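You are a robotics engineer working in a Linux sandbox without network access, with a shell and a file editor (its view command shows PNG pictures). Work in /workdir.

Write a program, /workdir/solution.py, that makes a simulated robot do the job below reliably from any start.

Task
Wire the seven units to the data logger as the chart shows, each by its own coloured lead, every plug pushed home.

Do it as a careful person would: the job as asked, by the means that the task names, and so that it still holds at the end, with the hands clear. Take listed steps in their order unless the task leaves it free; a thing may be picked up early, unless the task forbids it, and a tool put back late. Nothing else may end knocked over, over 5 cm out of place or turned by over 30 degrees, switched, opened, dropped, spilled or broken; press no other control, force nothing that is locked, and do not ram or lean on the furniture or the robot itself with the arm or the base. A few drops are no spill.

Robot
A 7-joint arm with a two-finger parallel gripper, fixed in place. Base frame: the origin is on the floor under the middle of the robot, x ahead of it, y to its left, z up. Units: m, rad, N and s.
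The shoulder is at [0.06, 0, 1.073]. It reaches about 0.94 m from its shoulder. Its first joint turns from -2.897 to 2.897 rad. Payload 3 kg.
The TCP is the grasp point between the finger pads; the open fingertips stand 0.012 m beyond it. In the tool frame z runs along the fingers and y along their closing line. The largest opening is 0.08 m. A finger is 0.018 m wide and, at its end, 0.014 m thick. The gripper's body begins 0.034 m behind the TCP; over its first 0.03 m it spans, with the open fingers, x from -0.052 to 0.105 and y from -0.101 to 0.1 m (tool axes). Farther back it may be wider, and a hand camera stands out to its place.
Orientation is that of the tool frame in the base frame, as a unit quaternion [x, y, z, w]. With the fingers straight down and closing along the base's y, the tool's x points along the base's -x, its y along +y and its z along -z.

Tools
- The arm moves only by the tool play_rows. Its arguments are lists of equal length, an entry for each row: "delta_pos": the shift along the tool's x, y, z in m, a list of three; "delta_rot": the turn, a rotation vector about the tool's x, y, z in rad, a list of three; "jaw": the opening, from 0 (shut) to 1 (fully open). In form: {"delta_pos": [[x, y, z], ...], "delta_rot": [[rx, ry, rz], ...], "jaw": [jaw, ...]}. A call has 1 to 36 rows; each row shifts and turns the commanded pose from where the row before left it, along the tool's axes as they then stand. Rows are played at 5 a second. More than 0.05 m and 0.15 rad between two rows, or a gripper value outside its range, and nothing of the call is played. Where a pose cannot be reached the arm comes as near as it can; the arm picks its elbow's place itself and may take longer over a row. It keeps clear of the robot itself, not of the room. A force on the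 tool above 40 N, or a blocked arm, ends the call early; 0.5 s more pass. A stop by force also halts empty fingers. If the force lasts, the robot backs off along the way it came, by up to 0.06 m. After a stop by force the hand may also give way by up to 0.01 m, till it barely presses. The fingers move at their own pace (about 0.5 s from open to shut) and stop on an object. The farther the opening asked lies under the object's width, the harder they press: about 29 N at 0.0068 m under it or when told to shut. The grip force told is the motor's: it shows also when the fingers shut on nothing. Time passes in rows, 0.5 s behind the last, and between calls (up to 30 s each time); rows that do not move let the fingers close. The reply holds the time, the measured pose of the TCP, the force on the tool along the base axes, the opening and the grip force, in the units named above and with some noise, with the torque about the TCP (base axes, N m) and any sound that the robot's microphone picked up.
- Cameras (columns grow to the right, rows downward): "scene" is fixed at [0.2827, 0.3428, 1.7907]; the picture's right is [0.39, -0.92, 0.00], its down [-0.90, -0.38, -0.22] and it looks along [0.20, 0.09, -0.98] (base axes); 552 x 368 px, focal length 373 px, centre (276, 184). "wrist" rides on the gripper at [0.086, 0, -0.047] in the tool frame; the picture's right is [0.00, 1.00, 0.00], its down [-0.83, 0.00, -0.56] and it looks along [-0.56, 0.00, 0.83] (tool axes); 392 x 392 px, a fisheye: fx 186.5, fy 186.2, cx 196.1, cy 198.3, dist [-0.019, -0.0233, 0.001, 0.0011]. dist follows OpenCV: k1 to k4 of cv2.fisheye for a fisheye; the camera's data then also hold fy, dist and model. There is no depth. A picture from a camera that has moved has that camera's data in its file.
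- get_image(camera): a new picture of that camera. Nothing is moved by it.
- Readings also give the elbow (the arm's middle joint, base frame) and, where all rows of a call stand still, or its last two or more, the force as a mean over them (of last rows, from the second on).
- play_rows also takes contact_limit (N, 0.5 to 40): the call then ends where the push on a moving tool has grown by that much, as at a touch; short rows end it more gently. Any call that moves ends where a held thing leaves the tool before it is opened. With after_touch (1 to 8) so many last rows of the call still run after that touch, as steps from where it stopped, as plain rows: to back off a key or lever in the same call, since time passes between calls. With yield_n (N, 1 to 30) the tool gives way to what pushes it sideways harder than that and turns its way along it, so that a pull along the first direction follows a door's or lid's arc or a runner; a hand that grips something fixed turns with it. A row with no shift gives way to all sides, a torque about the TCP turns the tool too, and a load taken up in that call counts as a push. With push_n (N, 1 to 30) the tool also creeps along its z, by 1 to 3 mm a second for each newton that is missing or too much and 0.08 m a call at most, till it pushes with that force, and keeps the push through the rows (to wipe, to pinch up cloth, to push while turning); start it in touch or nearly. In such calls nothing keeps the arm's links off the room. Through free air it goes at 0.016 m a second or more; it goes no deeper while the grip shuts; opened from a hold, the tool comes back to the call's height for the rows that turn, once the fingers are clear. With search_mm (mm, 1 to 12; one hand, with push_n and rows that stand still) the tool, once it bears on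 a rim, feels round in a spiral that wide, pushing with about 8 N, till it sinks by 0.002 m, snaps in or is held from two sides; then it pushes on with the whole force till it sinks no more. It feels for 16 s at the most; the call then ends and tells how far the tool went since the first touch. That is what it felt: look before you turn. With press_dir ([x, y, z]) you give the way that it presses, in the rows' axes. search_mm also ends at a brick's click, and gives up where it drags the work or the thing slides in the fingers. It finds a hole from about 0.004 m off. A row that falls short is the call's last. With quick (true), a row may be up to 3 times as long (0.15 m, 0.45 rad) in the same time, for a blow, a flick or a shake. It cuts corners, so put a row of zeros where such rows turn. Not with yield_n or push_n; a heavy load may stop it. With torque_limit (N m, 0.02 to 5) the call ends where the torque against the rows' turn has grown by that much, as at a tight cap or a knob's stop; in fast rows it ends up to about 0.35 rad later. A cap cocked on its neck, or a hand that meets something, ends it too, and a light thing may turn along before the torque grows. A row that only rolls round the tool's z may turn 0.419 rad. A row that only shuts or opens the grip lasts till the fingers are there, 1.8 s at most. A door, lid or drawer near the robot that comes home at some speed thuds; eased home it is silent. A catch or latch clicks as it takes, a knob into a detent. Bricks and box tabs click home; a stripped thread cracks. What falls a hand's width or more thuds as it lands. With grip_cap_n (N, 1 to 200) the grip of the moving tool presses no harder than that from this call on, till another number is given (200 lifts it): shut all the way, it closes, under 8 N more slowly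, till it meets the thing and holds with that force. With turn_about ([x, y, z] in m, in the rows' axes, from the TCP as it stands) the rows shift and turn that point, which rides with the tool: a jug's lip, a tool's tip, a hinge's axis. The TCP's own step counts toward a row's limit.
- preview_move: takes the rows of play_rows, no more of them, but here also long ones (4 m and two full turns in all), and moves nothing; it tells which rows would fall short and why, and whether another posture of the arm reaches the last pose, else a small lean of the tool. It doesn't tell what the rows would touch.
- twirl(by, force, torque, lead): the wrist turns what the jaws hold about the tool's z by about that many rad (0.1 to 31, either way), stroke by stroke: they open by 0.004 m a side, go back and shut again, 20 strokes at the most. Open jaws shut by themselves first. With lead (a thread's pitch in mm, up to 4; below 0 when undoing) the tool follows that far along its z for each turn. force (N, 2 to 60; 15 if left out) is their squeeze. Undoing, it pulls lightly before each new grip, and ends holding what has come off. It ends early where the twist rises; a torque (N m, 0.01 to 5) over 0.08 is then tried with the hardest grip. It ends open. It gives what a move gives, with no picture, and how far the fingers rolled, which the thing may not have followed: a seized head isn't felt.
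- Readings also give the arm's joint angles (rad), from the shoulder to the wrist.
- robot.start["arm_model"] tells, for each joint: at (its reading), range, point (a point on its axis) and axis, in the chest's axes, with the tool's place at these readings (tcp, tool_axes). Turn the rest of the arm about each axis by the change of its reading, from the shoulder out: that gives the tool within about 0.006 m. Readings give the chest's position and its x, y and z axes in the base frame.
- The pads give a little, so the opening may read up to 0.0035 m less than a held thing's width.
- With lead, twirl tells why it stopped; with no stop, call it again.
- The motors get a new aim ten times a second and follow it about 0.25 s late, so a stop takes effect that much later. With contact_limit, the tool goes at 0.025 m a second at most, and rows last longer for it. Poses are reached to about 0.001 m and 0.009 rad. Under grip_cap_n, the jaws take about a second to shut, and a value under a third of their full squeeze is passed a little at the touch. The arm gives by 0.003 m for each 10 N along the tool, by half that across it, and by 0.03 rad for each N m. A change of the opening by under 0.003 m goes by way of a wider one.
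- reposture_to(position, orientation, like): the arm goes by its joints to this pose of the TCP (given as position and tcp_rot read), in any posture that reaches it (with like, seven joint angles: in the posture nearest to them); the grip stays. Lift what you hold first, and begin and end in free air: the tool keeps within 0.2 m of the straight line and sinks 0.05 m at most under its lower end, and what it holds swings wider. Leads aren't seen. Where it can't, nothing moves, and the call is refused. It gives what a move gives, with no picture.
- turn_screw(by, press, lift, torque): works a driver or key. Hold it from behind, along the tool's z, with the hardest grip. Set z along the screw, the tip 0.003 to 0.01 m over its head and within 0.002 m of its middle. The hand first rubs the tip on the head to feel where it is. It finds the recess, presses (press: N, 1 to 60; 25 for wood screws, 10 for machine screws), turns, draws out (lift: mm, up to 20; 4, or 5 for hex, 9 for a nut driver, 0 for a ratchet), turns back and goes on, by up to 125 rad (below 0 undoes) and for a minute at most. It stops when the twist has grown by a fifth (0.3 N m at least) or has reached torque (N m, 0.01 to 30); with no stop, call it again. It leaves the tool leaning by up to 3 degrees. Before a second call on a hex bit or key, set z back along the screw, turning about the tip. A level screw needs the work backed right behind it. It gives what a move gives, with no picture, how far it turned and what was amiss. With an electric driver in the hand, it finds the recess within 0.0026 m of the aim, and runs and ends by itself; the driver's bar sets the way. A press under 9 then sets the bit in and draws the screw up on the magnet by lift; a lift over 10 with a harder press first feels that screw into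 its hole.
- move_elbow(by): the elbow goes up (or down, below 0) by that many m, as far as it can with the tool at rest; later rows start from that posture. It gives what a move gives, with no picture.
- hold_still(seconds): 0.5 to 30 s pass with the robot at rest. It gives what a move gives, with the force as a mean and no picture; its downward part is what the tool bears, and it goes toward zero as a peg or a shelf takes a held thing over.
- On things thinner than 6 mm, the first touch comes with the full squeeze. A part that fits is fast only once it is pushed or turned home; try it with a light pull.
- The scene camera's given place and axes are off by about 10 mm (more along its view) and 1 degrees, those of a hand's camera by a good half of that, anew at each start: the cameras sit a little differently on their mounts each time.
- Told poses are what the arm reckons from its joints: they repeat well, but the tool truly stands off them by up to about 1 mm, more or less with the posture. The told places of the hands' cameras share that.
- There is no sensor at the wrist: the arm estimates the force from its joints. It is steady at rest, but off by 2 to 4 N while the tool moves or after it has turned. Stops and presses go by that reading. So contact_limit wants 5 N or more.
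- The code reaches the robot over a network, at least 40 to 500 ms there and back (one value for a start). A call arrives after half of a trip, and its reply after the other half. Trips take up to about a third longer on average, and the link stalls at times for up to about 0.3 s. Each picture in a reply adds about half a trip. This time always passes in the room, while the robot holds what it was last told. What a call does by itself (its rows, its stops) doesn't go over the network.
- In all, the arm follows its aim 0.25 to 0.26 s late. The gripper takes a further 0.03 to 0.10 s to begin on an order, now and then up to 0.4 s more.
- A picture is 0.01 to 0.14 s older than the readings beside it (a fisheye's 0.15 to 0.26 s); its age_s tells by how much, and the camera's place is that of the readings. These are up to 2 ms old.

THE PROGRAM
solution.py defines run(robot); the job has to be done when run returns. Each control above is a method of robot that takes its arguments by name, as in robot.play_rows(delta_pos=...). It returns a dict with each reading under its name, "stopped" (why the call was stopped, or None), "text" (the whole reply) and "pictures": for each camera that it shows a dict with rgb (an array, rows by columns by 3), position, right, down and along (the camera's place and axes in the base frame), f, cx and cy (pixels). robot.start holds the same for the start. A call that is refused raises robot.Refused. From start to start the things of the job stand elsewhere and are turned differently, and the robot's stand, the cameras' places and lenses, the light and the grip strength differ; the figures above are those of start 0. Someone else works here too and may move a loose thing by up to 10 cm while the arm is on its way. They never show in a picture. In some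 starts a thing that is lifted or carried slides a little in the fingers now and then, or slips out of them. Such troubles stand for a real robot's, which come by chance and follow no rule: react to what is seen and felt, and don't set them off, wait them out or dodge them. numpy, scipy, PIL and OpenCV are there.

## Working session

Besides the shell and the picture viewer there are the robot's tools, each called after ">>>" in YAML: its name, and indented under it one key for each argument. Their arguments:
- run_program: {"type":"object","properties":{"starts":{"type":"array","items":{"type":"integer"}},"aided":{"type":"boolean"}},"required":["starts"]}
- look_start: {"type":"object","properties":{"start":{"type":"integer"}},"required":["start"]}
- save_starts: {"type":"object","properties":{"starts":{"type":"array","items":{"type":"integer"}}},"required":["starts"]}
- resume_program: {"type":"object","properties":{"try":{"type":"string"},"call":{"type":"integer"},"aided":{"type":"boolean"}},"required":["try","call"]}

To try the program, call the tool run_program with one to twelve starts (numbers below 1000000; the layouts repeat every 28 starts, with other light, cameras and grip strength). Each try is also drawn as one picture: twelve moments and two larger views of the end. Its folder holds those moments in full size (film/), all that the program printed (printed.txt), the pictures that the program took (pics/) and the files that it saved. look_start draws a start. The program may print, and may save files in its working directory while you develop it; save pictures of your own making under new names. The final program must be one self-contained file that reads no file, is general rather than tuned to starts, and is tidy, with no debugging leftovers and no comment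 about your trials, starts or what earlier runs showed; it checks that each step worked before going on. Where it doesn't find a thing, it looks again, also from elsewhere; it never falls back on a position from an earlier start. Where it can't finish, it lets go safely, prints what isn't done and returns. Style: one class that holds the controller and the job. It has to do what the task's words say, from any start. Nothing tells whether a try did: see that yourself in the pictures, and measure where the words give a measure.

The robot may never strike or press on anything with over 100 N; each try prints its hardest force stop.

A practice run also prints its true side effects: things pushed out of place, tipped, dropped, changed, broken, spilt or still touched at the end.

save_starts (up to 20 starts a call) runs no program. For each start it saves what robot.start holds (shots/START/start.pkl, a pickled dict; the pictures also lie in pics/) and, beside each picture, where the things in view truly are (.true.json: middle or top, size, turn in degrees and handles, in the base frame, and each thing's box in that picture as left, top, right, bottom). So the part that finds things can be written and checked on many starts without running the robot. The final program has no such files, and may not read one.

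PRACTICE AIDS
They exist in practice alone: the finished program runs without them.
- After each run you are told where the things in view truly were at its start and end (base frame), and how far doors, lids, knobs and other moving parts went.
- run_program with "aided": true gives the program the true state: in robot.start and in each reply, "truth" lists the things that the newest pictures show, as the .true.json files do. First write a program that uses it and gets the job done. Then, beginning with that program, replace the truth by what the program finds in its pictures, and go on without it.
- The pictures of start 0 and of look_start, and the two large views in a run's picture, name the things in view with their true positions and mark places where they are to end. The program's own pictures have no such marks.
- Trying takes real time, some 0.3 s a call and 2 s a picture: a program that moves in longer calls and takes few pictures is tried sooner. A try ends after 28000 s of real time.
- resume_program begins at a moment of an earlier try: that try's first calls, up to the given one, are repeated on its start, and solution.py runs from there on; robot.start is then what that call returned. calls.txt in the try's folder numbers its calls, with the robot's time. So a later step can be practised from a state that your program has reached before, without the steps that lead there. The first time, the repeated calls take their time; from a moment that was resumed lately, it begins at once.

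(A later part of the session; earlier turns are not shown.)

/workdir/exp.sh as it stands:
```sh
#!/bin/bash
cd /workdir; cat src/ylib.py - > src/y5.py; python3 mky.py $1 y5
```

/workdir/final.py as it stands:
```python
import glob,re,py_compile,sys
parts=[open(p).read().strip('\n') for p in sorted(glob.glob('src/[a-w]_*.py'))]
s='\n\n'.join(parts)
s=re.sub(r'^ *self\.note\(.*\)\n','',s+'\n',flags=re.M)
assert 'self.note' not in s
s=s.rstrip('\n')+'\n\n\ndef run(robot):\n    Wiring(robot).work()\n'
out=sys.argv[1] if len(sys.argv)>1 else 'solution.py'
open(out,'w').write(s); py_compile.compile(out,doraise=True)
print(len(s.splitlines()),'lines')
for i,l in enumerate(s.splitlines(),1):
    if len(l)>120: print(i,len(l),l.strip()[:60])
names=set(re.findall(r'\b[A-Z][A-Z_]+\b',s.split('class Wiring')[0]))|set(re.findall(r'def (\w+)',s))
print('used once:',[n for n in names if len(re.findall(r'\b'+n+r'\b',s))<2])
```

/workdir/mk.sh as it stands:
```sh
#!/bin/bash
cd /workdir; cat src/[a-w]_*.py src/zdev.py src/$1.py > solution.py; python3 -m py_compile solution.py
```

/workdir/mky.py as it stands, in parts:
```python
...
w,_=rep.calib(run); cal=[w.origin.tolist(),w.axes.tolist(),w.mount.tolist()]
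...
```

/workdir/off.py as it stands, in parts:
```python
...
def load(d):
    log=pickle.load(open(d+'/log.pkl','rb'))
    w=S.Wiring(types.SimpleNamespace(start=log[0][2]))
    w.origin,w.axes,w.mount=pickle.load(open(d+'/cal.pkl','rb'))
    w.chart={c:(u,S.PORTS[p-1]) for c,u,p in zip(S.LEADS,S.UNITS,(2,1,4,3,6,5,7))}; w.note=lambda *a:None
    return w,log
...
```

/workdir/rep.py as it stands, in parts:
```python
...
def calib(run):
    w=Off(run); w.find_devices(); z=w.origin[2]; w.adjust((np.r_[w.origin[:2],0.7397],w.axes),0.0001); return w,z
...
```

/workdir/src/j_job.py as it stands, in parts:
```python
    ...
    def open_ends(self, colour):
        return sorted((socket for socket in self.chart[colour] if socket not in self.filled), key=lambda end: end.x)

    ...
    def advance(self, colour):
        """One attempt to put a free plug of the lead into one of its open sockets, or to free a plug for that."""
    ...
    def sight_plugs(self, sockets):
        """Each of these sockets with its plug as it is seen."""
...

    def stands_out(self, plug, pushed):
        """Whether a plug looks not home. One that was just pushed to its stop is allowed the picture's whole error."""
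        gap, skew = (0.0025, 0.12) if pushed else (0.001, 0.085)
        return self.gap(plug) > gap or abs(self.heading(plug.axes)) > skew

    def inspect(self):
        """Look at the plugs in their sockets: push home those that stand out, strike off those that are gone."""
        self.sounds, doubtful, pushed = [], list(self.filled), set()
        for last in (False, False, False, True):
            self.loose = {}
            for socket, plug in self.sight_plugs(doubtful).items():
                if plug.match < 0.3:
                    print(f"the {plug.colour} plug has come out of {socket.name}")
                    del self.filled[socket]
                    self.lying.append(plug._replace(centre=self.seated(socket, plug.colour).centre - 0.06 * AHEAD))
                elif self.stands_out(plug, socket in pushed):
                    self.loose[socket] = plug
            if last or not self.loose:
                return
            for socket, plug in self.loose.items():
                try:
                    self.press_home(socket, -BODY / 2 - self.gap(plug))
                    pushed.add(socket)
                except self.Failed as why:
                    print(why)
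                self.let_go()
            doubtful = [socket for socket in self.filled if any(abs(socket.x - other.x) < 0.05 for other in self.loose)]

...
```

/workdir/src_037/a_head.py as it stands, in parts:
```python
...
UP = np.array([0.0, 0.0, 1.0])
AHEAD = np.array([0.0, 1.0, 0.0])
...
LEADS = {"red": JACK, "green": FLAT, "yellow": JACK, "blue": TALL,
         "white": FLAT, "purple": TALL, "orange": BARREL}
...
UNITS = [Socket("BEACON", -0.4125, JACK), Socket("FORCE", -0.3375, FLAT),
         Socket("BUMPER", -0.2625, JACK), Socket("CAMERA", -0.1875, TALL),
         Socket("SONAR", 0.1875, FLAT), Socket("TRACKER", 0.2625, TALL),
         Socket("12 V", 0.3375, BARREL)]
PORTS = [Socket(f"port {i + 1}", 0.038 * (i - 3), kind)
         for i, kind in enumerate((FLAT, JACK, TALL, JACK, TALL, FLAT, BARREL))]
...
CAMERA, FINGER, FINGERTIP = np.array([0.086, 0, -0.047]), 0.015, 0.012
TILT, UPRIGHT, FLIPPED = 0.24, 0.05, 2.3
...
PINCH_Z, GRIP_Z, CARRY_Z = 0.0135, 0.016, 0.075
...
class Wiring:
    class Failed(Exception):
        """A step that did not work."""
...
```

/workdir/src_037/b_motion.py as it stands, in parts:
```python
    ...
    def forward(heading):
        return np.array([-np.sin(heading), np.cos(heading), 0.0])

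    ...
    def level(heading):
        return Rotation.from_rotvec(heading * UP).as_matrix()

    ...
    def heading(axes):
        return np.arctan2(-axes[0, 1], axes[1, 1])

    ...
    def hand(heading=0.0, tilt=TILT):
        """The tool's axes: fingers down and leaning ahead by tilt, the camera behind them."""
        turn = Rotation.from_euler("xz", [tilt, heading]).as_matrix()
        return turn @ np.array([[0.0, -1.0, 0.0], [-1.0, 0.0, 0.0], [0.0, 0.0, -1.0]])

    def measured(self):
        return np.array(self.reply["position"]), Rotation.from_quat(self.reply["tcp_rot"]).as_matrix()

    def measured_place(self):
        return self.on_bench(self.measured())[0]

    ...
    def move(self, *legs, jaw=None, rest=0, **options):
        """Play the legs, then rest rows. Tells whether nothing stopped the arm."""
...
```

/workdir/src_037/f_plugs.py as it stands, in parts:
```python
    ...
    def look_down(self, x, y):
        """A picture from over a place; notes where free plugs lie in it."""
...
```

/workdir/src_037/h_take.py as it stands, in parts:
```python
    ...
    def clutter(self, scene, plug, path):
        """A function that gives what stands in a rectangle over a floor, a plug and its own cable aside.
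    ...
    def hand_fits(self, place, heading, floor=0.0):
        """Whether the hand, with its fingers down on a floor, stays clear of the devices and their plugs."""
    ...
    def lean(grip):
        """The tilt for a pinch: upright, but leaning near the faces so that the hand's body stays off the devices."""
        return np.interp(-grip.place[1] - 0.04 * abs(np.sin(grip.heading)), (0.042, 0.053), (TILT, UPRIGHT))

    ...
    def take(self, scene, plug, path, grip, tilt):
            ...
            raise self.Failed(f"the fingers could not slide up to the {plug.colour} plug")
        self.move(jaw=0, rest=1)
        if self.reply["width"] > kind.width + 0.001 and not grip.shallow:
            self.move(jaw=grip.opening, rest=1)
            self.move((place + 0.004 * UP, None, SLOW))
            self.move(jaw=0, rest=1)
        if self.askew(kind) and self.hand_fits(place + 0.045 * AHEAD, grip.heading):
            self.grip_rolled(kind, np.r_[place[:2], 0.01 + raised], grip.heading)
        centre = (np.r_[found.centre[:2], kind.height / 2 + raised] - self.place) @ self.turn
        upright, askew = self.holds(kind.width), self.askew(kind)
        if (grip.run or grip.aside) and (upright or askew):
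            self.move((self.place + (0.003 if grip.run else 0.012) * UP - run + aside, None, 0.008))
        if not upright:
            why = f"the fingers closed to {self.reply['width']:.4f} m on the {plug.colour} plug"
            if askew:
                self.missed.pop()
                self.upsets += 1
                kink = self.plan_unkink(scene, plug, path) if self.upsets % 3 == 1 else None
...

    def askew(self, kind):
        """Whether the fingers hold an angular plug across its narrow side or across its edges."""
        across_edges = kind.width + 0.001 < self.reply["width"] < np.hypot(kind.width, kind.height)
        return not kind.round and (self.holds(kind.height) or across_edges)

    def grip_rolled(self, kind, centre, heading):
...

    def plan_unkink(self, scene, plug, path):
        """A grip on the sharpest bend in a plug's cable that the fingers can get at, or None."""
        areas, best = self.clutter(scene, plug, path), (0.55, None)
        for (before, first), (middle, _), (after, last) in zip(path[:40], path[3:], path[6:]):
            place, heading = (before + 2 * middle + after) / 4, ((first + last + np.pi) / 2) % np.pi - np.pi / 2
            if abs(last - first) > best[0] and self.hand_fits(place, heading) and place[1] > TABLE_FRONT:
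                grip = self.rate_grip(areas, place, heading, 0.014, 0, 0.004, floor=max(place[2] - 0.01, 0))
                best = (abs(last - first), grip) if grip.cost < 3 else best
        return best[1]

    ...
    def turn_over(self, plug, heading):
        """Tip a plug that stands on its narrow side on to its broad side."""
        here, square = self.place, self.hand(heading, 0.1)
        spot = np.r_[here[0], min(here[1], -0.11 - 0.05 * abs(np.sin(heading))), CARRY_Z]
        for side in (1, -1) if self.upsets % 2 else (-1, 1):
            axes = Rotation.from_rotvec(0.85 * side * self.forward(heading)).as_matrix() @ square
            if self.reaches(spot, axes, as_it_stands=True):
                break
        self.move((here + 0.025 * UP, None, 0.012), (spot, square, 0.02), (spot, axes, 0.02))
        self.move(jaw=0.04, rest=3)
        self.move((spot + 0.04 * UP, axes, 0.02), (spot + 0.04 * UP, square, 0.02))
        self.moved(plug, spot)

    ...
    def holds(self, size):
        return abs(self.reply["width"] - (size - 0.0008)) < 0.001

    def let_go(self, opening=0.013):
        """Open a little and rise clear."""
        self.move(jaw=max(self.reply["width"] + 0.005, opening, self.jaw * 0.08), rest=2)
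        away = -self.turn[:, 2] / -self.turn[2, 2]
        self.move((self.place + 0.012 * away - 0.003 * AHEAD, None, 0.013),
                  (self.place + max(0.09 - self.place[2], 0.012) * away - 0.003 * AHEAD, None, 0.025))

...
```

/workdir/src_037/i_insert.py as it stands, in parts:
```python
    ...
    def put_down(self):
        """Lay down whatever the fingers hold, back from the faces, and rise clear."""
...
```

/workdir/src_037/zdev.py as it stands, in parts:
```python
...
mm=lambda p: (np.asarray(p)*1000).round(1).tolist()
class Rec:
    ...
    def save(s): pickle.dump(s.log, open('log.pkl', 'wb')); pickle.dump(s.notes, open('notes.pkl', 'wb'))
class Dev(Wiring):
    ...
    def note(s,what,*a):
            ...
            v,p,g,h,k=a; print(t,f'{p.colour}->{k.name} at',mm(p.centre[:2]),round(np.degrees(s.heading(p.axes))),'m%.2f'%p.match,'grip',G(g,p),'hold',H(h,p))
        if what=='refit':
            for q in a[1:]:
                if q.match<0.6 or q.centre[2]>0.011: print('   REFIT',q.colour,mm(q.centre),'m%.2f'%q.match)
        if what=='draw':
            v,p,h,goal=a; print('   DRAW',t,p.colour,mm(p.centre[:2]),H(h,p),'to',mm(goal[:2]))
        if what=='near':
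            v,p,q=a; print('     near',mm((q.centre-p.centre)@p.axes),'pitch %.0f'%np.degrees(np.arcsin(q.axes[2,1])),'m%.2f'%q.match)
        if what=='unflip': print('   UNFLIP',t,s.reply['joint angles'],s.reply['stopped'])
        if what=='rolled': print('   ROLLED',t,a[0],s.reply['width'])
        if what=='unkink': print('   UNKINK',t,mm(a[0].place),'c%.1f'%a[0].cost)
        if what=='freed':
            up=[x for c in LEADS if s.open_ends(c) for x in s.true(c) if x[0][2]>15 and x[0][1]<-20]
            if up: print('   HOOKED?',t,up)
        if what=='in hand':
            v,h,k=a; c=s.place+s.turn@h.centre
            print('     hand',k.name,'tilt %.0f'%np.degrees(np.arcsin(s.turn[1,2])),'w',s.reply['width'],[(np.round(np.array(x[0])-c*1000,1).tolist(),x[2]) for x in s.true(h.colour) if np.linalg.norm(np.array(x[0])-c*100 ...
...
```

```bash
cd /workdir; cp -r src src_041; python3 - <<'EOF'
import re
p='src/h_take.py'; s=open(p).read()
old='''        centre = (np.r_[found.centre[:2], kind.height / 2 + raised] - self.place) @ self.turn
        upright, askew'''
new='''        side = self.plan_tumble(scene, plug, path, grip) if self.upsets and self.on_its_side(kind) else 0
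        if side:
            self.tumble(plug, grip.heading, side, tilt)
            raised = dip = 0.0
        centre = (np.r_[found.centre[:2], kind.height / 2 + raised] - self.place) @ self.turn
        upright, askew'''
assert old in s; s=s.replace(old,new)
old='''    def askew(self, kind):
        """Whether the fingers hold an angular plug across its narrow side or across its edges."""
        across_edges = kind.width + 0.001 < self.reply["width"] < np.hypot(kind.width, kind.height)
        return not kind.round and (self.holds(kind.height) or across_edges)
'''
new='''    def on_its_side(self, kind):
        return not kind.round and self.holds(kind.height)

    def askew(self, kind):
        """Whether the fingers hold an angular plug across its narrow side or across its edges."""
        across_edges = kind.width + 0.001 < self.reply["width"] < np.hypot(kind.width, kind.height)
        return self.on_its_side(kind) or (across_edges and not kind.round)
'''
assert old in s; s=s.replace(old,new)
old='''    def plan_unkink(self, scene, plug, path):'''
new='''    def plan_tumble(self, scene, plug, path, grip):
        """The side to which a plug can be tumbled with room for the leaning hand's body, or 0."""
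        areas, costs = self.clutter(scene, plug, path), {}
        for side in (1, -1):
            beneath = areas(grip.place, grip.heading, sorted((-0.03 * side, -0.105 * side)), (-0.03, 0.03))
            costs[side] = beneath @ (0, 0, 1 / 1000, 1 / 1000, 1 / 50)
        side = min(costs, key=lambda side: costs[side] + 0.3 * side * (-1) ** self.upsets)
        self.note("tumble", side, costs)
        return side * (costs[side] < 1 and self.hand_fits(grip.place + 0.02 * AHEAD, grip.heading))

    def tumble(self, plug, heading, side, tilt):
        """Roll a plug from its narrow side under one fingertip, till it lies flat between both, and grip it.

        The hand leans so that the other finger is low enough to keep the cable from twisting the plug back.
        """
        kind, across, axis = LEADS[plug.colour], side * self.level(heading)[:, 0], side * self.forward(heading)
        pivot, gap = self.place * [1, 1, 0] + across * kind.height / 2, kind.width + 0.0015
        bearing = (kind.width - 0.0025) * UP - (kind.height / 2 - 0.001) * across
        arc = [pivot + Rotation.from_rotvec(angle * axis).apply(bearing) for angle in np.linspace(0, 0.8, 4)]
        flat = pivot + (kind.width / 2 + 0.005) * across

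        def leg(edge, lean, step=0.002):
            turn = Rotation.from_rotvec(-lean * axis).as_matrix()
            axes = turn @ self.hand(heading, UPRIGHT)
            return edge - turn @ across * gap / 2 - FINGERTIP * axes[:, 2], axes, step

        self.move(jaw=gap, rest=1)
        self.move((self.place + 0.03 * UP, None, 0.01), leg(arc[0] + 0.01 * UP, 0.45, 0.01))
        rolled = self.move(*[leg(edge, 0.45) for edge in arc],
                           leg(flat + across * gap / 2 + (kind.height - 0.0025) * UP, 0), contact_limit=22)
        self.note("tumbled", plug, rolled)
        if not rolled or not self.move((flat + (GRIP_Z + 0.003) * UP, self.hand(heading, tilt), 0.002), rest=2,
                                       contact_limit=8) or self.reply["wrist_force"][2] > 7:
            self.upsets += 1
            raise self.Failed(f"the {plug.colour} plug did not roll in between the fingers")
        self.move(jaw=kind.width - 0.0017, rest=1)
        self.move((flat + (GRIP_Z - 0.002) * UP, None, 0.001), contact_limit=6)
        self.move(jaw=0, rest=1)
        self.aim = self.measured()
        self.note("tumbled", plug, rolled)

    def plan_unkink(self, scene, plug, path):'''
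assert old in s; s=s.replace(old,new)
open(p,'w').write(s)
p='src/j_job.py'; s=open(p).read()
old='''        gap, skew = (0.0025, 0.12) if pushed else (0.001, 0.085)
        return self.gap(plug) > gap or abs(self.heading(plug.axes)) > skew
'''
new='''        gap, skew, swing = (0.0025, 0.12, 0.003) if pushed else (0.001, 0.085, 0.0011)
        rear = plug.centre - 0.02 * plug.axes[:, 1]
        return self.gap(plug) > gap or abs(self.heading(plug.axes)) > skew or abs(rear[0] + 0.0003 - socket.x) > swing
'''
assert old in s; s=s.replace(old,new).replace('def stands_out(self, plug, pushed)','def stands_out(self, socket, plug, pushed)').replace('self.stands_out(plug, socket in pushed)','self.stands_out(socket, plug, socket in pushed)')
open(p,'w').write(s)
p='src/zdev.py'; s=open(p).read()
s=s.replace("        if what=='unflip':","""        if what=='tumble': print('   TUMBLE',t,a[0],{k:round(float(v),2) for k,v in a[1].items()})
        if what=='tumbled': print('     tumbled',t,a[1],'W',s.reply['width'],F,'z',mm(s.measured_place()[2]),[(mm((np.array(x['centre'])-s.origin)@s.axes-s.measured_place()),round(1000*(x['foot_top_z'][1]-x['foot_top_z'][0])),x.get('tilt')) for x in s.reply.get('truth',[]) if x['name']==a[0].colour+' plug' and x['centre'][2]<0.77])
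        if what=='unflip':""")
open(p,'w').write(s)
EOF
cat >> src/ylib.py <<'EOF'
def sync(w,start_filled):
    w.filled={by[n]:COL[n] for n in start_filled}
def one_lead(w,colour,n=8):
    for _ in range(n):
        if not w.open_ends(colour): print('LEAD DONE'); return
        try: w.advance(colour)
        except w.Failed as why: print(why); w.put_down()
    print('open',w.open_ends(colour))
EOF
./exp.sh 041_start121 <<'EOF'
def experiment(w):
    C='white'; w.jaw=0; w.let_go(0.023); sync(w,('SONAR','TRACKER','port 5')); w.upsets=1
    w.look_down(0.12,-0.15); one_lead(w,C,5); w.inspect()
EOF
```

```text
(no output)
```

>>> resume_program:
  try: "041_start121"
  call: 227
  aided: true

```text
start 121: the program ran to its end; ended at 385 s after 43 calls; force stops 0; side effects: none; picture: runs/050_start121/film.png
truly, at the start (base frame, m): red lead middle [0.383, 0.302, 0.743]; red plug middle [0.372, 0.44, 0.746], turned -7.0 degrees; red plug middle [0.409, 0.433, 0.746], turned 2.0 degrees; green lead middle [0.159, 0.346, 0.741]; green plug middle [0.253, 0.443, 0.746], turned -54.0 degrees; green plug middle [0.281, 0.404, 0.746], turned -54.0 degrees; yellow lead middle [0.432, 0.194, 0.743]; yellow plug middle [0.527, 0.297, 0.746], turned -44.0 degrees; yellow plug middle [0.552, 0.253, 0.746], turned -52.0 degrees; blue lead middle [0.377, 0.309, 0.745]; blue plug middle [0.477, 0.403, 0.747], turned -54.0 degrees; blue plug middle [0.503, 0.362, 0.747], turned -56.0 degrees; white lead middle [0.638, 0.071, 0.743]; white plug middle [0.762, 0.124, 0.746], turned -56.0 degrees; white plug middle [0.736, 0.164, 0.746], turned -56.0 degrees; purple lead middle [0.547, 0.133, 0.743]
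truly, at the end (base frame, m): red lead middle [0.383, 0.302, 0.743]; red plug middle [0.372, 0.44, 0.746], turned -7.0 degrees; red plug middle [0.409, 0.433, 0.746], turned 2.0 degrees; green lead middle [0.159, 0.346, 0.741]; green plug middle [0.253, 0.443, 0.746], turned -54.0 degrees; green plug middle [0.281, 0.404, 0.746], turned -54.0 degrees; yellow lead middle [0.432, 0.194, 0.743]; yellow plug middle [0.527, 0.297, 0.746], turned -44.0 degrees; yellow plug middle [0.552, 0.253, 0.746], turned -52.0 degrees; blue lead middle [0.377, 0.309, 0.745]; blue plug middle [0.477, 0.403, 0.747], turned -54.0 degrees; blue plug middle [0.503, 0.362, 0.747], turned -56.0 degrees; white lead middle [0.654, 0.106, 0.763]; white plug middle [0.778, 0.163, 0.78], turned -45.0 degrees; white plug middle [0.699, 0.242, 0.78], turned 135.0 degrees; purple lead middle [0.664, 0.106, 0.767]
frame [0.6543 0.3049 0.7397] mount [6.6, 2.2, 5.0, -9.2, -0.6, 0.6]
[14] t=341 white->port 6 at [113.6, -73.3] 12 m0.77 grip c0.0 h12 d3 hold None
     near [0.0, 0.8, -0.1] pitch -9 m0.65
   TUMBLE [21] t=351 1 {1: 0.29, -1: 12.22}
     tumbled [24] t=359 True W 0.0195 [-0.6, -0.6, -0.2] z 20.7 [([0.1, 0.8, -10.4], 16, 90)]
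     tumbled [28] t=364 True W 0.017 [1.1, -0.7, 1.8] z 17.1 [([-0.7, 2.7, -10.8], 12, 90)]
     hand port 6 tilt 14 w 0.017 [([-0.6, -0.5, 0.3], 90)]
     entry [0.0, -3.8, -0.3]  [-0.7, -1.8, -0.4]
     press [0.1, 0.7, -0.0] snap [0.9, -4.2, 4.4]
LEAD DONE
     seat port 5 [-0.6, 1.6, -0.3] m0.93 gap -0.2 h 0.7
     seat port 6 [-1.4, 0.3, -1.2] m0.97 gap -0.1 h 1.0
     seat SONAR [-1.6, 1.3, 0.6] m0.90 gap -1.1 h 1.6
     seat TRACKER [-0.3, 1.9, -0.6] m0.94 gap -0.5 h -0.1
```

```bash
cd /workdir; for r in 031_start56 031_start25 037_start42 030_start16; do echo == $r; ls runs/$r | tr '\n' ' '; f=runs/$r/dev.txt; grep -n -E -B3 -A1 "closed to 0.01[1-3][0-9] m on the (white|green|blue|purple) plug" $f | cut -c1-150 | head -32; done; grep -n "" runs/038_start104/printed.txt | head -30; wc -l runs/038_start104/calls.txt; sed -n 130,142p runs/041_start121/calls.txt
```

```text
== 031_start56
cal.pkl calls.txt dev.txt film film.png log.pkl notes.pkl pics printed.txt solution.py 85-   DRAW [551] t=867 blue [-104.8, -225.8] 2.3 b48 (c0.9 h108 d45) to [-104.8, -120.0]
86-[574] t=906 blue->CAMERA at [-201.7, -187.7] 126 m0.82 grip c0.4 h126 d2 hold None
87-     near [-0.6, 3.7, -2.6] pitch 1 m0.84
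88:the fingers closed to 0.0132 m on the blue plug
89-[596] t=944 blue->CAMERA at [-190.0, -195.2] 121 m0.84 grip c0.0 h121 d3 hold None
90-     near [-0.5, 2.1, -1.0] pitch 5 m0.87
91:the fingers closed to 0.0132 m on the blue plug
92-[618] t=982 blue->CAMERA at [-196.1, -175.5] 47 m0.94 grip c25.3 h47 d6 sh RUN35 hold 9.0 b156 (c0.3 h84 d149)
== 031_start25
cal.pkl calls.txt dev.txt film film.png log.pkl notes.pkl pics printed.txt solution.py 45-[257] t=395 green->port 1 at [-374.3, -119.3] -40 m0.93 grip c0.6 h-40 d2 RUN20 hold None
46-     near [-0.2, 0.2, 3.6] pitch 10 m0.93
47-   UNKINK [269] t=474 [-399.3, -172.7, 2.7] c0.0
48:the fingers closed to 0.0112 m on the green plug
49-[292] t=506 green->port 1 at [-416.6, -114.1] 9 m0.95 grip c0.0 h9 d2 hold None
--
58-   DRAW [338] t=584 green [-92.0, -22.3] 2.6 b40 (c1.0 h-11 d40) to [-82.0, -120.0]
59-[358] t=617 green->port 1 at [-62.1, -140.8] -52 m0.78 grip c1.9 h-52 d3 sh hold None
60-     near [0.7, 1.1, 2.2] pitch 5 m0.77
61:the fingers closed to 0.0112 m on the green plug
62-[380] t=656 green->port 1 at [-59.9, -151.7] -62 m0.92 grip c1.0 h-62 d2 sh hold None
63-     near [-0.3, 0.9, 0.3] pitch 3 m0.86
64:the fingers closed to 0.0112 m on the green plug
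65-[402] t=696 green->port 1 at [-64.3, -133.9] -57 m0.88 grip c1.3 h-57 d6 RUN20 hold None
66-     near [0.5, 1.2, 0.9] pitch 9 m0.82
67-   UNKINK [411] t=714 [-104.6, -158.1, 15.7] c1.0
68:the fingers closed to 0.0112 m on the green plug
69-[432] t=744 orange->port 7 at [306.1, -70.4] 28 m0.95 grip c0.0 h28 d3 hold None
== 037_start42
cal.pkl calls.txt dev.txt film film.png log.pkl notes.pkl pics printed.txt solution.py 62-   DRAW [354] t=504 green [-360.8, -27.1] 5.5 b44 (c2.2 h10 d44 AS40) to [-450.8, -80.0]
63-[376] t=536 green->port 1 at [-470.8, -64.4] 31 m0.91 grip c0.5 h14 d3 hold None
64-     near [0.4, 0.9, -0.5] pitch 1 m0.90
65:the fingers closed to 0.0111 m on the green plug
66-[410] t=572 green->port 1 at [-500.6, -128.0] 81 m0.94 grip c0.1 h90 d2 hold None
== 030_start16
cal.pkl calls.txt dev.txt film film.png log.pkl notes.pkl pics printed.txt solution.py 72-[383] t=513 green->port 1 at [-362.4, -123.6] -51 m0.78 grip c1.0 h-51 d6 RUN20 hold None
73-     near [-0.0, -0.6, 2.8] pitch 5 m0.85
74-   UNKINK [395] t=529 [-401.2, -186.2, 3.7] c0.0
75:the fingers closed to 0.0113 m on the green plug
76-[418] t=554 green->port 1 at [-440.1, -134.6] 31 m0.95 grip c0.0 h31 d2 hold None
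1:something lies in the way of the fingers at the blue lead
2:the blue plug has come out of CAMERA
3:the blue plug did not go home in CAMERA
4:the fingers found no plug in CAMERA
5:the green plug has come out of port 1
6:the fingers closed to 0.0113 m on the green plug
7:the fingers found no plug in CAMERA
8:the fingers closed to 0.0113 m on the green plug
9:the fingers closed to 0.0113 m on the green plug
1144 runs/038_start104/calls.txt
130 194.4 s get_image
131 199.6 s preview_move
132 201.4 s play_rows
133 201.6 s get_image
134 202.8 s play_rows
135 204.2 s play_rows
136 205.7 s play_rows
137 206.7 s play_rows
138 207.0 s preview_move
139 210.4 s play_rows
140 211.9 s play_rows
141 214.5 s play_rows
142 215.7 s play_rows
```

```bash
cd /workdir; cat > mkz.py <<'EOF'
import pickle,subprocess,rep,numpy as np
CASES=[('031_start56',574,'blue',-0.2),('031_start25',358,'green',-0.06),('031_start25',257,'green',-0.37),('037_start42',376,'green',-0.47),('030_start16',383,'green',-0.36),('041_start121',130,'white',0.17)]
out={}
for run,call,colour,x in CASES:
    try: cal=[np.asarray(a).tolist() for a in pickle.load(open(f'runs/{run}/cal.pkl','rb'))]
    except FileNotFoundError:
        w,_=rep.calib(run); cal=[w.origin.tolist(),w.axes.tolist(),w.mount.tolist()]
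    lines=[l.split() for l in open(f'runs/{run}/calls.txt') if l[0].isdigit()]
    l=[l for l in lines if int(l[0])==call][0]; print(run,l)
    out[float(l[1])]=(cal,colour,x)
open('src/xx.py','w').write(f'''
CASES={out}; COL={rep.COL}
def run(robot):
    import contextlib, sys
    rec=Rec(robot); w=Dev(rec)
    CAL,colour,x=CASES[min(CASES,key=lambda t:abs(t-robot.start['time_s']))]
    w.origin,w.axes,w.mount=map(np.array,CAL); w.jaw=min(robot.start['width']/0.08,1)
    global by
    by={{s.name:s for s in UNITS+PORTS}}; w.filled={{by[n]:c for n,c in COL.items()}}
    w.chart={{c:tuple(by[n] for n in COL if COL[n]==c) for c in LEADS}}
    with open('dev.txt','w',buffering=1) as f, contextlib.redirect_stdout(f):
        try:
            note,w.note=w.note,lambda *a:None
            w.filled={{k:p.colour for k,p in w.sight_plugs(UNITS+PORTS).items() if p.match>0.5}}; w.note=note
            print([k.name for k in w.filled]); w.upsets=1; w.look_down(x,-0.15); one_lead(w,colour,5)
        except Exception: traceback.print_exc(file=sys.stdout)
        finally: rec.save()
    print(open('dev.txt').read()[-4000:])
'''+open('src/ylib.py').read())
subprocess.run(['./mk.sh','xx'])
EOF
python3 mkz.py
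```

```text
031_start56 ['574', '906.9', 's', 'get_image']
031_start25 ['358', '617.9', 's', 'get_image']
031_start25 ['257', '395.0', 's', 'get_image']
037_start42 ['376', '536.3', 's', 'get_image']
030_start16 ['383', '513.2', 's', 'get_image']
041_start121 ['130', '194.4', 's', 'get_image']
```

>>> resume_program:
  try: "041_start121"
  call: 130
  aided: true

```text
start 121: the program ran to its end; ended at 311 s after 93 calls; force stops 0; side effects: none; picture: runs/051_start121/film.png
truly, at the start (base frame, m): red lead middle [0.383, 0.302, 0.743]; red plug middle [0.372, 0.44, 0.746], turned -7.0 degrees; red plug middle [0.409, 0.433, 0.746], turned 2.0 degrees; green lead middle [0.159, 0.346, 0.741]; green plug middle [0.253, 0.443, 0.746], turned -54.0 degrees; green plug middle [0.281, 0.404, 0.746], turned -54.0 degrees; yellow lead middle [0.432, 0.194, 0.743]; yellow plug middle [0.527, 0.297, 0.746], turned -44.0 degrees; yellow plug middle [0.552, 0.253, 0.746], turned -52.0 degrees; blue lead middle [0.377, 0.309, 0.745]; blue plug middle [0.477, 0.403, 0.747], turned -54.0 degrees; blue plug middle [0.503, 0.362, 0.747], turned -56.0 degrees; white lead middle [0.638, 0.071, 0.743]; white plug middle [0.762, 0.124, 0.746], turned -56.0 degrees; white plug middle [0.736, 0.164, 0.746], turned -56.0 degrees; purple lead middle [0.547, 0.133, 0.743]
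truly, at the end (base frame, m): red lead middle [0.383, 0.302, 0.743]; red plug middle [0.372, 0.44, 0.746], turned -7.0 degrees; red plug middle [0.409, 0.433, 0.746], turned 2.0 degrees; green lead middle [0.159, 0.346, 0.741]; green plug middle [0.253, 0.443, 0.746], turned -54.0 degrees; green plug middle [0.281, 0.404, 0.746], turned -54.0 degrees; yellow lead middle [0.432, 0.194, 0.743]; yellow plug middle [0.527, 0.297, 0.746], turned -44.0 degrees; yellow plug middle [0.552, 0.253, 0.746], turned -52.0 degrees; blue lead middle [0.377, 0.309, 0.745]; blue plug middle [0.477, 0.403, 0.747], turned -54.0 degrees; blue plug middle [0.503, 0.362, 0.747], turned -56.0 degrees; white lead middle [0.652, 0.108, 0.756]; white plug middle [0.778, 0.163, 0.78], turned -45.0 degrees; white plug middle [0.699, 0.242, 0.78], turned -45.0 degrees; purple lead middle [0.665, 0.106, 0.76]
['port 5', 'TRACKER']
[27] t=223 white->SONAR at [203.2, -24.6] 2 m0.99 grip None hold 0.6 b9 (c0.3 h2 d9)
[27] t=223 white->port 6 at [128.8, -65.0] 39 m0.76 grip c1.2 h13 d3 hold None
     near [0.3, 0.5, 0.2] pitch -6 m0.80
   TUMBLE [34] t=233 1 {1: 0.29, -1: 0.44}
the fingers closed to 0.0115 m on the white plug
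[52] t=252 white->SONAR at [206.1, -26.9] 7 m0.99 grip c0.1 h-2 d3 hold None
[52] t=252 white->port 6 at [106.6, -70.3] 41 m0.70 grip c0.5 h23 d2 hold None
     near [-0.2, -0.8, 1.6] pitch 0 m0.99
     hand SONAR tilt 14 w 0.0173 [([0.3, 3.2, 0.3], 90)]
     entry [0.2, -6.6, 0.6]  [-1.5, 1.3, 0.8]
   [65] t=274.9 stop: stopped in row 2: it sank and bears again, or is held from two sides; the comman [0.1, 2.3, 0.3]
     search [0.6, -1.9, 1.5] snap [-1.6, 1.7, 0.3]
[77] t=285 white->port 6 at [118.3, -65.1] 33 m0.99 grip c0.5 h16 d2 hold None
     near [-0.1, -0.7, 1.1] pitch -8 m0.99
     hand port 6 tilt 14 w 0.0173 [([0.1, 1.7, 0.3], 90)]
     entry [0.1, -4.8, -0.9]  [-1.0, 1.0, 0.8]
     press [0.6, -0.7, -1.0] snap [-0.7, -4.1, 1.6]
LEAD DONE
```

>>> resume_program:
  try: "031_start25"
  call: 358
  aided: true

```text
start 25: the program ran to its end; ended at 802 s after 124 calls; force stops 0; side effects: none; picture: runs/052_start25/film.png
truly, at the start (base frame, m): red lead middle [0.305, 0.247, 0.743]; red plug middle [0.347, 0.378, 0.746], turned -28.0 degrees; red plug middle [0.39, 0.355, 0.746], turned -28.0 degrees; green lead middle [0.229, 0.324, 0.743]; green plug middle [0.288, 0.446, 0.746], turned -36.0 degrees; green plug middle [0.327, 0.417, 0.746], turned -36.0 degrees; yellow lead middle [0.491, 0.086, 0.744]; yellow plug middle [0.567, 0.195, 0.746], turned -48.0 degrees; yellow plug middle [0.595, 0.177, 0.746], turned -36.0 degrees; blue lead middle [0.463, 0.115, 0.746]; blue plug middle [0.478, 0.25, 0.747], turned -18.0 degrees; blue plug middle [0.522, 0.24, 0.747], turned -15.0 degrees; white lead middle [0.585, -0.038, 0.743]; white plug middle [0.715, -0.003, 0.746], turned -65.0 degrees; white plug middle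 [0.695, 0.04, 0.746], turned -65.0 degrees; purple lead middle [0.523, 0.086, 0.744]
truly, at the end (base frame, m): red lead middle [0.405, 0.328, 0.761]; red plug middle [0.356, 0.518, 0.78], turned -44.0 degrees; red plug middle [0.593, 0.28, 0.78], turned -46.0 degrees; green lead middle [0.402, 0.31, 0.759]; green plug middle [0.407, 0.464, 0.78], turned -45.0 degrees; green plug middle [0.565, 0.305, 0.781], turned -46.0 degrees; yellow lead middle [0.489, 0.09, 0.744]; yellow plug middle [0.568, 0.197, 0.746], turned -53.0 degrees; yellow plug middle [0.595, 0.178, 0.747], turned -38.0 degrees; blue lead middle [0.498, 0.2, 0.757]; blue plug middle [0.514, 0.359, 0.78], turned -45.0 degrees; blue plug middle [0.62, 0.253, 0.78], turned -45.0 degrees; white lead middle [0.645, 0.041, 0.76]; white plug middle [0.778, 0.092, 0.78], turned -45.0 degrees; white plug middle [0.699, 0.171, 0.78], turned -45.0 degrees; purple lead middle [0.522, 0.089, 0.744]
['BEACON', 'FORCE', 'CAMERA', 'port 2', 'port 3', 'port 6', 'SONAR']
[27] t=646 green->port 1 at [-62.3, -140.9] -52 m0.84 grip c2.0 h-52 d3 sh RUN20 hold None
     near [0.6, 1.4, 0.5] pitch 6 m0.80
   TUMBLE [35] t=661 1 {1: 0.34, -1: 0.0}
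the fingers closed to 0.0112 m on the green plug
[51] t=682 green->port 1 at [-71.2, -146.7] -53 m0.86 grip c0.4 h-62 d2 hold None
     near [0.4, 1.3, 0.7] pitch 6 m0.71
   TUMBLE [58] t=694 -1 {1: 0.36, -1: 0.0}
the fingers closed to 0.0112 m on the green plug
[76] t=717 green->port 1 at [-107.4, -81.4] -41 m0.68 grip c20.9 h-15 d0 AS-40 hold 5.8 b56 (c1.3 h-81 d52 fl30)
   DRAW [76] t=717 green [-107.4, -81.4] 5.8 b56 (c1.3 h-81 d52 fl30) to [-170.3, -222.5]
   REFIT green [-129.9, -175.2, 13.5] m0.89
[95] t=747 green->port 1 at [-129.9, -175.2] -45 m0.89 grip c0.9 h-45 d6 RUN20 hold None
     near [0.2, 0.1, 1.2] pitch -15 m0.85
   ROLLED [110] t=772 0.3 0.0173
     hand port 1 tilt 30 w 0.0173 [([-0.9, 3.9, 0.8], 83)]
     entry [-0.8, -9.2, 0.1]  [1.3, 0.2, 0.4]
   [121] t=797.9 stop: stopped in row 2: it sank and bears again, or is held from two sides; the comman [2.0, -1.4, 0.8]
     search [-0.5, -4.5, -1.8] snap [2.4, 0.4, 0.8]
LEAD DONE
```

```bash
cd /workdir; python3 - <<'EOF'
p='src/h_take.py'; s=open(p).read()
a=s.index('    def plan_tumble('); b=s.index('    def tumble(')
s=s[:a]+'''    def plan_tumble(self, scene, plug, path, grip):
        """The side to which a plug can be tumbled with room for the leaning hand's body, or 0."""
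        areas, across, costs = self.clutter(scene, plug, path), self.level(grip.heading)[:, 0], {0: 1.3}
        for side in (1, -1):
            if all(self.hand_fits(grip.place + side * shift * across, grip.heading) for shift in (-0.045, 0.02)):
                beneath = areas(grip.place, grip.heading, sorted((-0.03 * side, -0.105 * side)), (-0.03, 0.03))
                costs[side] = beneath @ (0, 0, 1 / 1000, 1 / 1000, 1 / 50) + 0.3 * side * (-1) ** self.upsets
        self.note("tumble", min(costs, key=costs.get), costs)
        return min(costs, key=costs.get)

'''+s[b:]
s=s.replace("self.tumble(plug, grip.heading, side, tilt)","self.tumble(plug, grip, side, tilt)")
s=s.replace("def tumble(self, plug, heading, side, tilt):","def tumble(self, plug, grip, side, tilt):")
s=s.replace("""        kind, across, axis = LEADS[plug.colour], side * self.level(heading)[:, 0], side * self.forward(heading)
""","""        kind, heading = LEADS[plug.colour], grip.heading
        across, axis = side * self.level(heading)[:, 0], side * self.forward(heading)
""")
s=s.replace("axes = turn @ self.hand(heading, UPRIGHT)","axes = turn @ self.hand(heading, self.lean(grip))")
open(p,'w').write(s)
EOF
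python3 mkz.py >/dev/null; sed -n '/def plan_tumble/,/def plan_unkink/p' src/h_take.py
```

```text
    def plan_tumble(self, scene, plug, path, grip):
        """The side to which a plug can be tumbled with room for the leaning hand's body, or 0."""
        areas, across, costs = self.clutter(scene, plug, path), self.level(grip.heading)[:, 0], {0: 1.3}
        for side in (1, -1):
            if all(self.hand_fits(grip.place + side * shift * across, grip.heading) for shift in (-0.045, 0.02)):
                beneath = areas(grip.place, grip.heading, sorted((-0.03 * side, -0.105 * side)), (-0.03, 0.03))
                costs[side] = beneath @ (0, 0, 1 / 1000, 1 / 1000, 1 / 50) + 0.3 * side * (-1) ** self.upsets
        self.note("tumble", min(costs, key=costs.get), costs)
        return min(costs, key=costs.get)

    def tumble(self, plug, grip, side, tilt):
        """Roll a plug from its narrow side under one fingertip, till it lies flat between both, and grip it.

        The hand leans so that the other finger is low enough to keep the cable from twisting the plug back.
        """
        kind, heading = LEADS[plug.colour], grip.heading
        across, axis = side * self.level(heading)[:, 0], side * self.forward(heading)
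        pivot, gap = self.place * [1, 1, 0] + across * kind.height / 2, kind.width + 0.0015
        bearing = (kind.width - 0.0025) * UP - (kind.height / 2 - 0.001) * across
        arc = [pivot + Rotation.from_rotvec(angle * axis).apply(bearing) for angle in np.linspace(0, 0.8, 4)]
        flat = pivot + (kind.width / 2 + 0.005) * across

        def leg(edge, lean, step=0.002):
            turn = Rotation.from_rotvec(-lean * axis).as_matrix()
            axes = turn @ self.hand(heading, self.lean(grip))
            return edge - turn @ across * gap / 2 - FINGERTIP * axes[:, 2], axes, step

        self.move(jaw=gap, rest=1)
        self.move((self.place + 0.03 * UP, None, 0.01), leg(arc[0] + 0.01 * UP, 0.45, 0.01))
        rolled = self.move(*[leg(edge, 0.45) for edge in arc],
                           leg(flat + across * gap / 2 + (kind.height - 0.0025) * UP, 0), contact_limit=22)
        self.note("tumbled", plug, rolled)
        if not rolled or not self.move((flat + (GRIP_Z + 0.003) * UP, self.hand(heading, tilt), 0.002), rest=2,
                                       contact_limit=8) or self.reply["wrist_force"][2] > 7:
            self.upsets += 1
            raise self.Failed(f"the {plug.colour} plug did not roll in between the fingers")
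        self.move(jaw=kind.width - 0.0017, rest=1)
        self.move((flat + (GRIP_Z - 0.002) * UP, None, 0.001), contact_limit=6)
        self.move(jaw=0, rest=1)
        self.aim = self.measured()
        self.note("tumbled", plug, rolled)

    def plan_unkink(self, scene, plug, path):
```

>>> resume_program:
  try: "031_start25"
  call: 358
  aided: true

```text
start 25: the program ran to its end; ended at 777 s after 102 calls; force stops 0; side effects: none; picture: runs/053_start25/film.png
truly, at the start (base frame, m): red lead middle [0.305, 0.247, 0.743]; red plug middle [0.347, 0.378, 0.746], turned -28.0 degrees; red plug middle [0.39, 0.355, 0.746], turned -28.0 degrees; green lead middle [0.229, 0.324, 0.743]; green plug middle [0.288, 0.446, 0.746], turned -36.0 degrees; green plug middle [0.327, 0.417, 0.746], turned -36.0 degrees; yellow lead middle [0.491, 0.086, 0.744]; yellow plug middle [0.567, 0.195, 0.746], turned -48.0 degrees; yellow plug middle [0.595, 0.177, 0.746], turned -36.0 degrees; blue lead middle [0.463, 0.115, 0.746]; blue plug middle [0.478, 0.25, 0.747], turned -18.0 degrees; blue plug middle [0.522, 0.24, 0.747], turned -15.0 degrees; white lead middle [0.585, -0.038, 0.743]; white plug middle [0.715, -0.003, 0.746], turned -65.0 degrees; white plug middle [0.695, 0.04, 0.746], turned -65.0 degrees; purple lead middle [0.523, 0.086, 0.744]
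truly, at the end (base frame, m): red lead middle [0.404, 0.328, 0.76]; red plug middle [0.356, 0.518, 0.78], turned -44.0 degrees; red plug middle [0.593, 0.281, 0.78], turned -46.0 degrees; green lead middle [0.402, 0.305, 0.759]; green plug middle [0.407, 0.464, 0.78], turned -45.0 degrees; green plug middle [0.565, 0.305, 0.78], turned -45.0 degrees; yellow lead middle [0.491, 0.097, 0.744]; yellow plug middle [0.577, 0.203, 0.746], turned -56.0 degrees; yellow plug middle [0.596, 0.179, 0.747], turned -39.0 degrees; blue lead middle [0.499, 0.2, 0.757]; blue plug middle [0.514, 0.359, 0.78], turned -45.0 degrees; blue plug middle [0.62, 0.253, 0.78], turned -45.0 degrees; white lead middle [0.645, 0.041, 0.76]; white plug middle [0.778, 0.092, 0.78], turned -45.0 degrees; white plug middle [0.699, 0.171, 0.78], turned -45.0 degrees; purple lead middle [0.521, 0.091, 0.744]
['BEACON', 'FORCE', 'CAMERA', 'port 2', 'port 3', 'port 6', 'SONAR']
[27] t=648 green->port 1 at [-62.1, -140.7] -52 m0.84 grip c1.9 h-52 d3 sh RUN20 hold None
     near [0.7, 1.2, 0.7] pitch 7 m0.80
   TUMBLE [35] t=663 -1 {0: 1.3, -1: 0.3}
     tumbled [38] t=672 True W 0.0192 [0.9, -0.1, 0.1] z 20.9 [([5.9, 4.2, -9.1], 33, 62)]
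     tumbled [42] t=679 True W 0.0173 [0.1, 0.2, -0.4] z 17.0 [([7.1, 5.4, -6.2], 30, 66)]
     hand port 1 tilt 14 w 0.0173 [([-0.2, 6.1, 4.8], 66)]
     entry [0.5, -13.7, -1.5]  [-0.0, -1.7, -0.1]
   [49] t=695.1 stop: stopped in row 2: it sank and bears again, or is held from two sides; the comman [0.1, 0.7, -1.8]
     search [-0.8, -10.6, 4.1]  [-0.4, 0.6, -1.8]
the green plug did not find the mouth of port 1
   REFIT green [-135.3, -87.6, 11.1] m0.86
[66] t=715 green->port 1 at [-135.3, -87.6] -19 m0.86 grip c6.2 h-19 d1 hold 1.4 b40 (c0.3 h-41 d38 fl28)
   DRAW [66] t=715 green [-135.3, -87.6] 1.4 b40 (c0.3 h-41 d38 fl28) to [-85.3, -130.0]
[86] t=746 green->port 1 at [-70.6, -144.9] -98 m0.91 grip c0.1 h-90 d2 hold None
     near [-0.3, -0.1, 2.9] pitch -19 m0.91
     hand port 1 tilt 30 w 0.0173 [([-0.9, 1.1, -2.2], 89)]
     entry [-0.3, -10.9, -0.5]  [0.2, -1.6, 0.3]
   [99] t=772.6 stop: stopped in row 2: it sank and bears again, or is held from two sides; the comman [-2.9, 0.1, 0.1]
     search [0.3, -1.9, 1.7] snap [-2.1, -2.0, 0.1]
LEAD DONE
```

```bash
cd /workdir; python3 - <<'EOF'
p='src/h_take.py'; s=open(p).read()
a=s.index('    def plan_tumble('); b=s.index('    def tumble(')
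s=s[:a]+'''    def plan_tumble(self, scene, plug, path, grip):
        """The side to which a plug can be tumbled, or 0.

        The leaning hand's body needs room, and a bend in the cable that came to point down would prop the plug up.
        """
        areas, across, costs = self.clutter(scene, plug, path), self.level(grip.heading)[:, 0], {0: 1.5}
        bend = (path[:8][-1][0] - plug.centre) @ plug.axes[:, 0] if path else 0.0
        for side in (1, -1):
            if all(self.hand_fits(grip.place + side * shift * across, grip.heading) for shift in (-0.045, 0.02)):
                beneath = areas(grip.place, grip.heading, sorted((-0.03 * side, -0.105 * side)), (-0.03, 0.03))
                costs[side] = (beneath @ (0, 0, 1 / 1000, 1 / 1000, 1 / 50) + 100 * max(side * bend, 0)
                               + 0.3 * side * (-1) ** (self.upsets // 2))
        self.note("tumble", min(costs, key=costs.get), costs)
        return min(costs, key=costs.get)

'''+s[b:]
def rep(a,b):
    global s
    assert s.count(a)==1,a
    s=s.replace(a,b)
rep('''        side = self.plan_tumble(scene, plug, path, grip) if self.upsets and self.on_its_side(kind) else 0
''','''        self.upsets += self.askew(kind)
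        side = self.plan_tumble(scene, plug, path, grip) if self.on_its_side(kind) and self.upsets % 2 == 0 else 0
''')
rep('''                self.upsets += 1
                kink = self.plan_unkink(scene, plug, path) if self.upsets % 3 == 1 else None''','''                kink = self.plan_unkink(scene, plug, path) if self.upsets % 4 == 1 else None''')
rep('''for side in (1, -1) if self.upsets % 2 else (-1, 1):''','''for side in (1, -1) if self.upsets % 3 == 1 else (-1, 1):''')
rep('''        rolled = self.move(*[leg(edge, 0.45) for edge in arc],
                           leg(flat + across * gap / 2 + (kind.height - 0.0025) * UP, 0), contact_limit=22)
        self.note("tumbled", plug, rolled)
        if not rolled or not self.move((flat + (GRIP_Z + 0.003) * UP, self.hand(heading, tilt), 0.002), rest=2,
                                       contact_limit=8) or self.reply["wrist_force"][2] > 7:
            self.upsets += 1
            raise''','''        if self.move(*[leg(edge, 0.45) for edge in arc],
                     leg(flat + across * gap / 2 + (kind.height - 0.0025) * UP, 0), contact_limit=22):
            self.move((flat + (GRIP_Z + 0.003) * UP, self.hand(heading, tilt), 0.002), rest=2, contact_limit=8)
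        self.note("tumbled", plug, not self.reply["stopped"])
        if self.reply["stopped"] or self.reply["wrist_force"][2] > 7:
            raise''')
rep('''        self.note("tumbled", plug, rolled)
''','''        self.note("tumbled", plug, True)
''')
open(p,'w').write(s)
EOF
python3 final.py sol_054.py; ./exp.sh 041_start121 <<'EOF'
def experiment(w):
    C='white'; w.jaw=0; w.let_go(0.023); sync(w,('SONAR','TRACKER','port 5'))
    w.look_down(0.12,-0.15); one_lead(w,C,5); w.inspect()
EOF
```

```text
1490 lines
used once: ['TRACKER', 'SONAR', 'BUMPER', 'FORCE', '__init__', 'BEACON']
```

>>> resume_program:
  try: "041_start121"
  call: 227
  aided: true

```text
start 121: the program ran to its end; ended at 485 s after 120 calls; force stops 0; side effects: none; picture: runs/054_start121/film.png
truly, at the start (base frame, m): red lead middle [0.383, 0.302, 0.743]; red plug middle [0.372, 0.44, 0.746], turned -7.0 degrees; red plug middle [0.409, 0.433, 0.746], turned 2.0 degrees; green lead middle [0.159, 0.346, 0.741]; green plug middle [0.253, 0.443, 0.746], turned -54.0 degrees; green plug middle [0.281, 0.404, 0.746], turned -54.0 degrees; yellow lead middle [0.432, 0.194, 0.743]; yellow plug middle [0.527, 0.297, 0.746], turned -44.0 degrees; yellow plug middle [0.552, 0.253, 0.746], turned -52.0 degrees; blue lead middle [0.377, 0.309, 0.745]; blue plug middle [0.477, 0.403, 0.747], turned -54.0 degrees; blue plug middle [0.503, 0.362, 0.747], turned -56.0 degrees; white lead middle [0.638, 0.071, 0.743]; white plug middle [0.762, 0.124, 0.746], turned -56.0 degrees; white plug middle [0.736, 0.164, 0.746], turned -56.0 degrees; purple lead middle [0.547, 0.133, 0.743]
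truly, at the end (base frame, m): red lead middle [0.383, 0.302, 0.743]; red plug middle [0.372, 0.44, 0.746], turned -7.0 degrees; red plug middle [0.409, 0.433, 0.746], turned 2.0 degrees; green lead middle [0.159, 0.346, 0.741]; green plug middle [0.253, 0.443, 0.746], turned -54.0 degrees; green plug middle [0.281, 0.404, 0.746], turned -54.0 degrees; yellow lead middle [0.432, 0.194, 0.743]; yellow plug middle [0.527, 0.297, 0.746], turned -44.0 degrees; yellow plug middle [0.552, 0.253, 0.746], turned -52.0 degrees; blue lead middle [0.377, 0.309, 0.745]; blue plug middle [0.477, 0.403, 0.747], turned -54.0 degrees; blue plug middle [0.503, 0.362, 0.747], turned -56.0 degrees; white lead middle [0.654, 0.107, 0.757]; white plug middle [0.778, 0.163, 0.78], turned -45.0 degrees; white plug middle [0.699, 0.241, 0.781], turned -45.0 degrees; purple lead middle [0.666, 0.106, 0.759]
frame [0.6543 0.3049 0.7397] mount [6.6, 2.2, 5.0, -9.2, -0.6, 0.6]
[14] t=341 white->port 6 at [113.7, -73.4] 12 m0.77 grip c0.0 h12 d3 hold None
     near [0.0, 0.8, -0.6] pitch -9 m0.66
the fingers closed to 0.0115 m on the white plug
[36] t=368 white->port 6 at [103.5, -72.7] 21 m0.77 grip c0.0 h21 d2 hold None
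     near [0.0, 0.9, -0.3] pitch -10 m0.66
   TUMBLE [43] t=379 0 {0: 1.5}
the fingers closed to 0.0115 m on the white plug
[58] t=395 white->port 6 at [122.2, -81.6] 14 m0.79 grip c0.0 h14 d3 hold None
     near [-0.1, 0.3, 0.8] pitch -10 m0.69
the fingers closed to 0.0115 m on the white plug
[80] t=423 white->port 6 at [141.7, -84.5] 4 m0.78 grip c0.0 h4 d3 hold None
     near [-0.2, 0.0, 0.9] pitch -5 m0.69
   ROLLED [91] t=439 0.3 0.0112
   ROLLED [95] t=445 -0.3 0.0112
   TUMBLE [98] t=449 -1 {0: 1.5, 1: 0.61, -1: 0.47}
     tumbled [102] t=461 True W 0.0195 [-1.0, -1.8, 0.1] z 17.6 [([-0.8, 4.9, -9.3], 19, 85)]
     tumbled [105] t=464 True W 0.0173 [-2.0, -0.1, 4.3] z 16.2 [([-0.1, 4.9, -8.9], 16, 86)]
     hand port 6 tilt 14 w 0.0173 [([-0.6, 3.1, 1.0], 86)]
     entry [0.2, -6.3, 0.7]  [1.6, -0.4, 2.2]
   [111] t=476.3 stop: stopped in row 2: it sank and bears again, or is held from two sides; the comman [-1.1, -0.3, 0.6]
     search [0.7, -2.0, 1.1] snap [-0.6, -1.0, 0.6]
LEAD DONE
     seat port 5 [-0.1, 1.5, -0.7] m0.93 gap -0.1 h -0.6
     seat port 6 [-0.5, -0.0, -0.5] m0.97 gap 0.2 h 1.9
     seat SONAR [-1.6, 1.2, 0.7] m0.89 gap -1.0 h 1.3
     seat TRACKER [-0.4, 1.6, -0.7] m0.93 gap -0.2 h 0.6
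```

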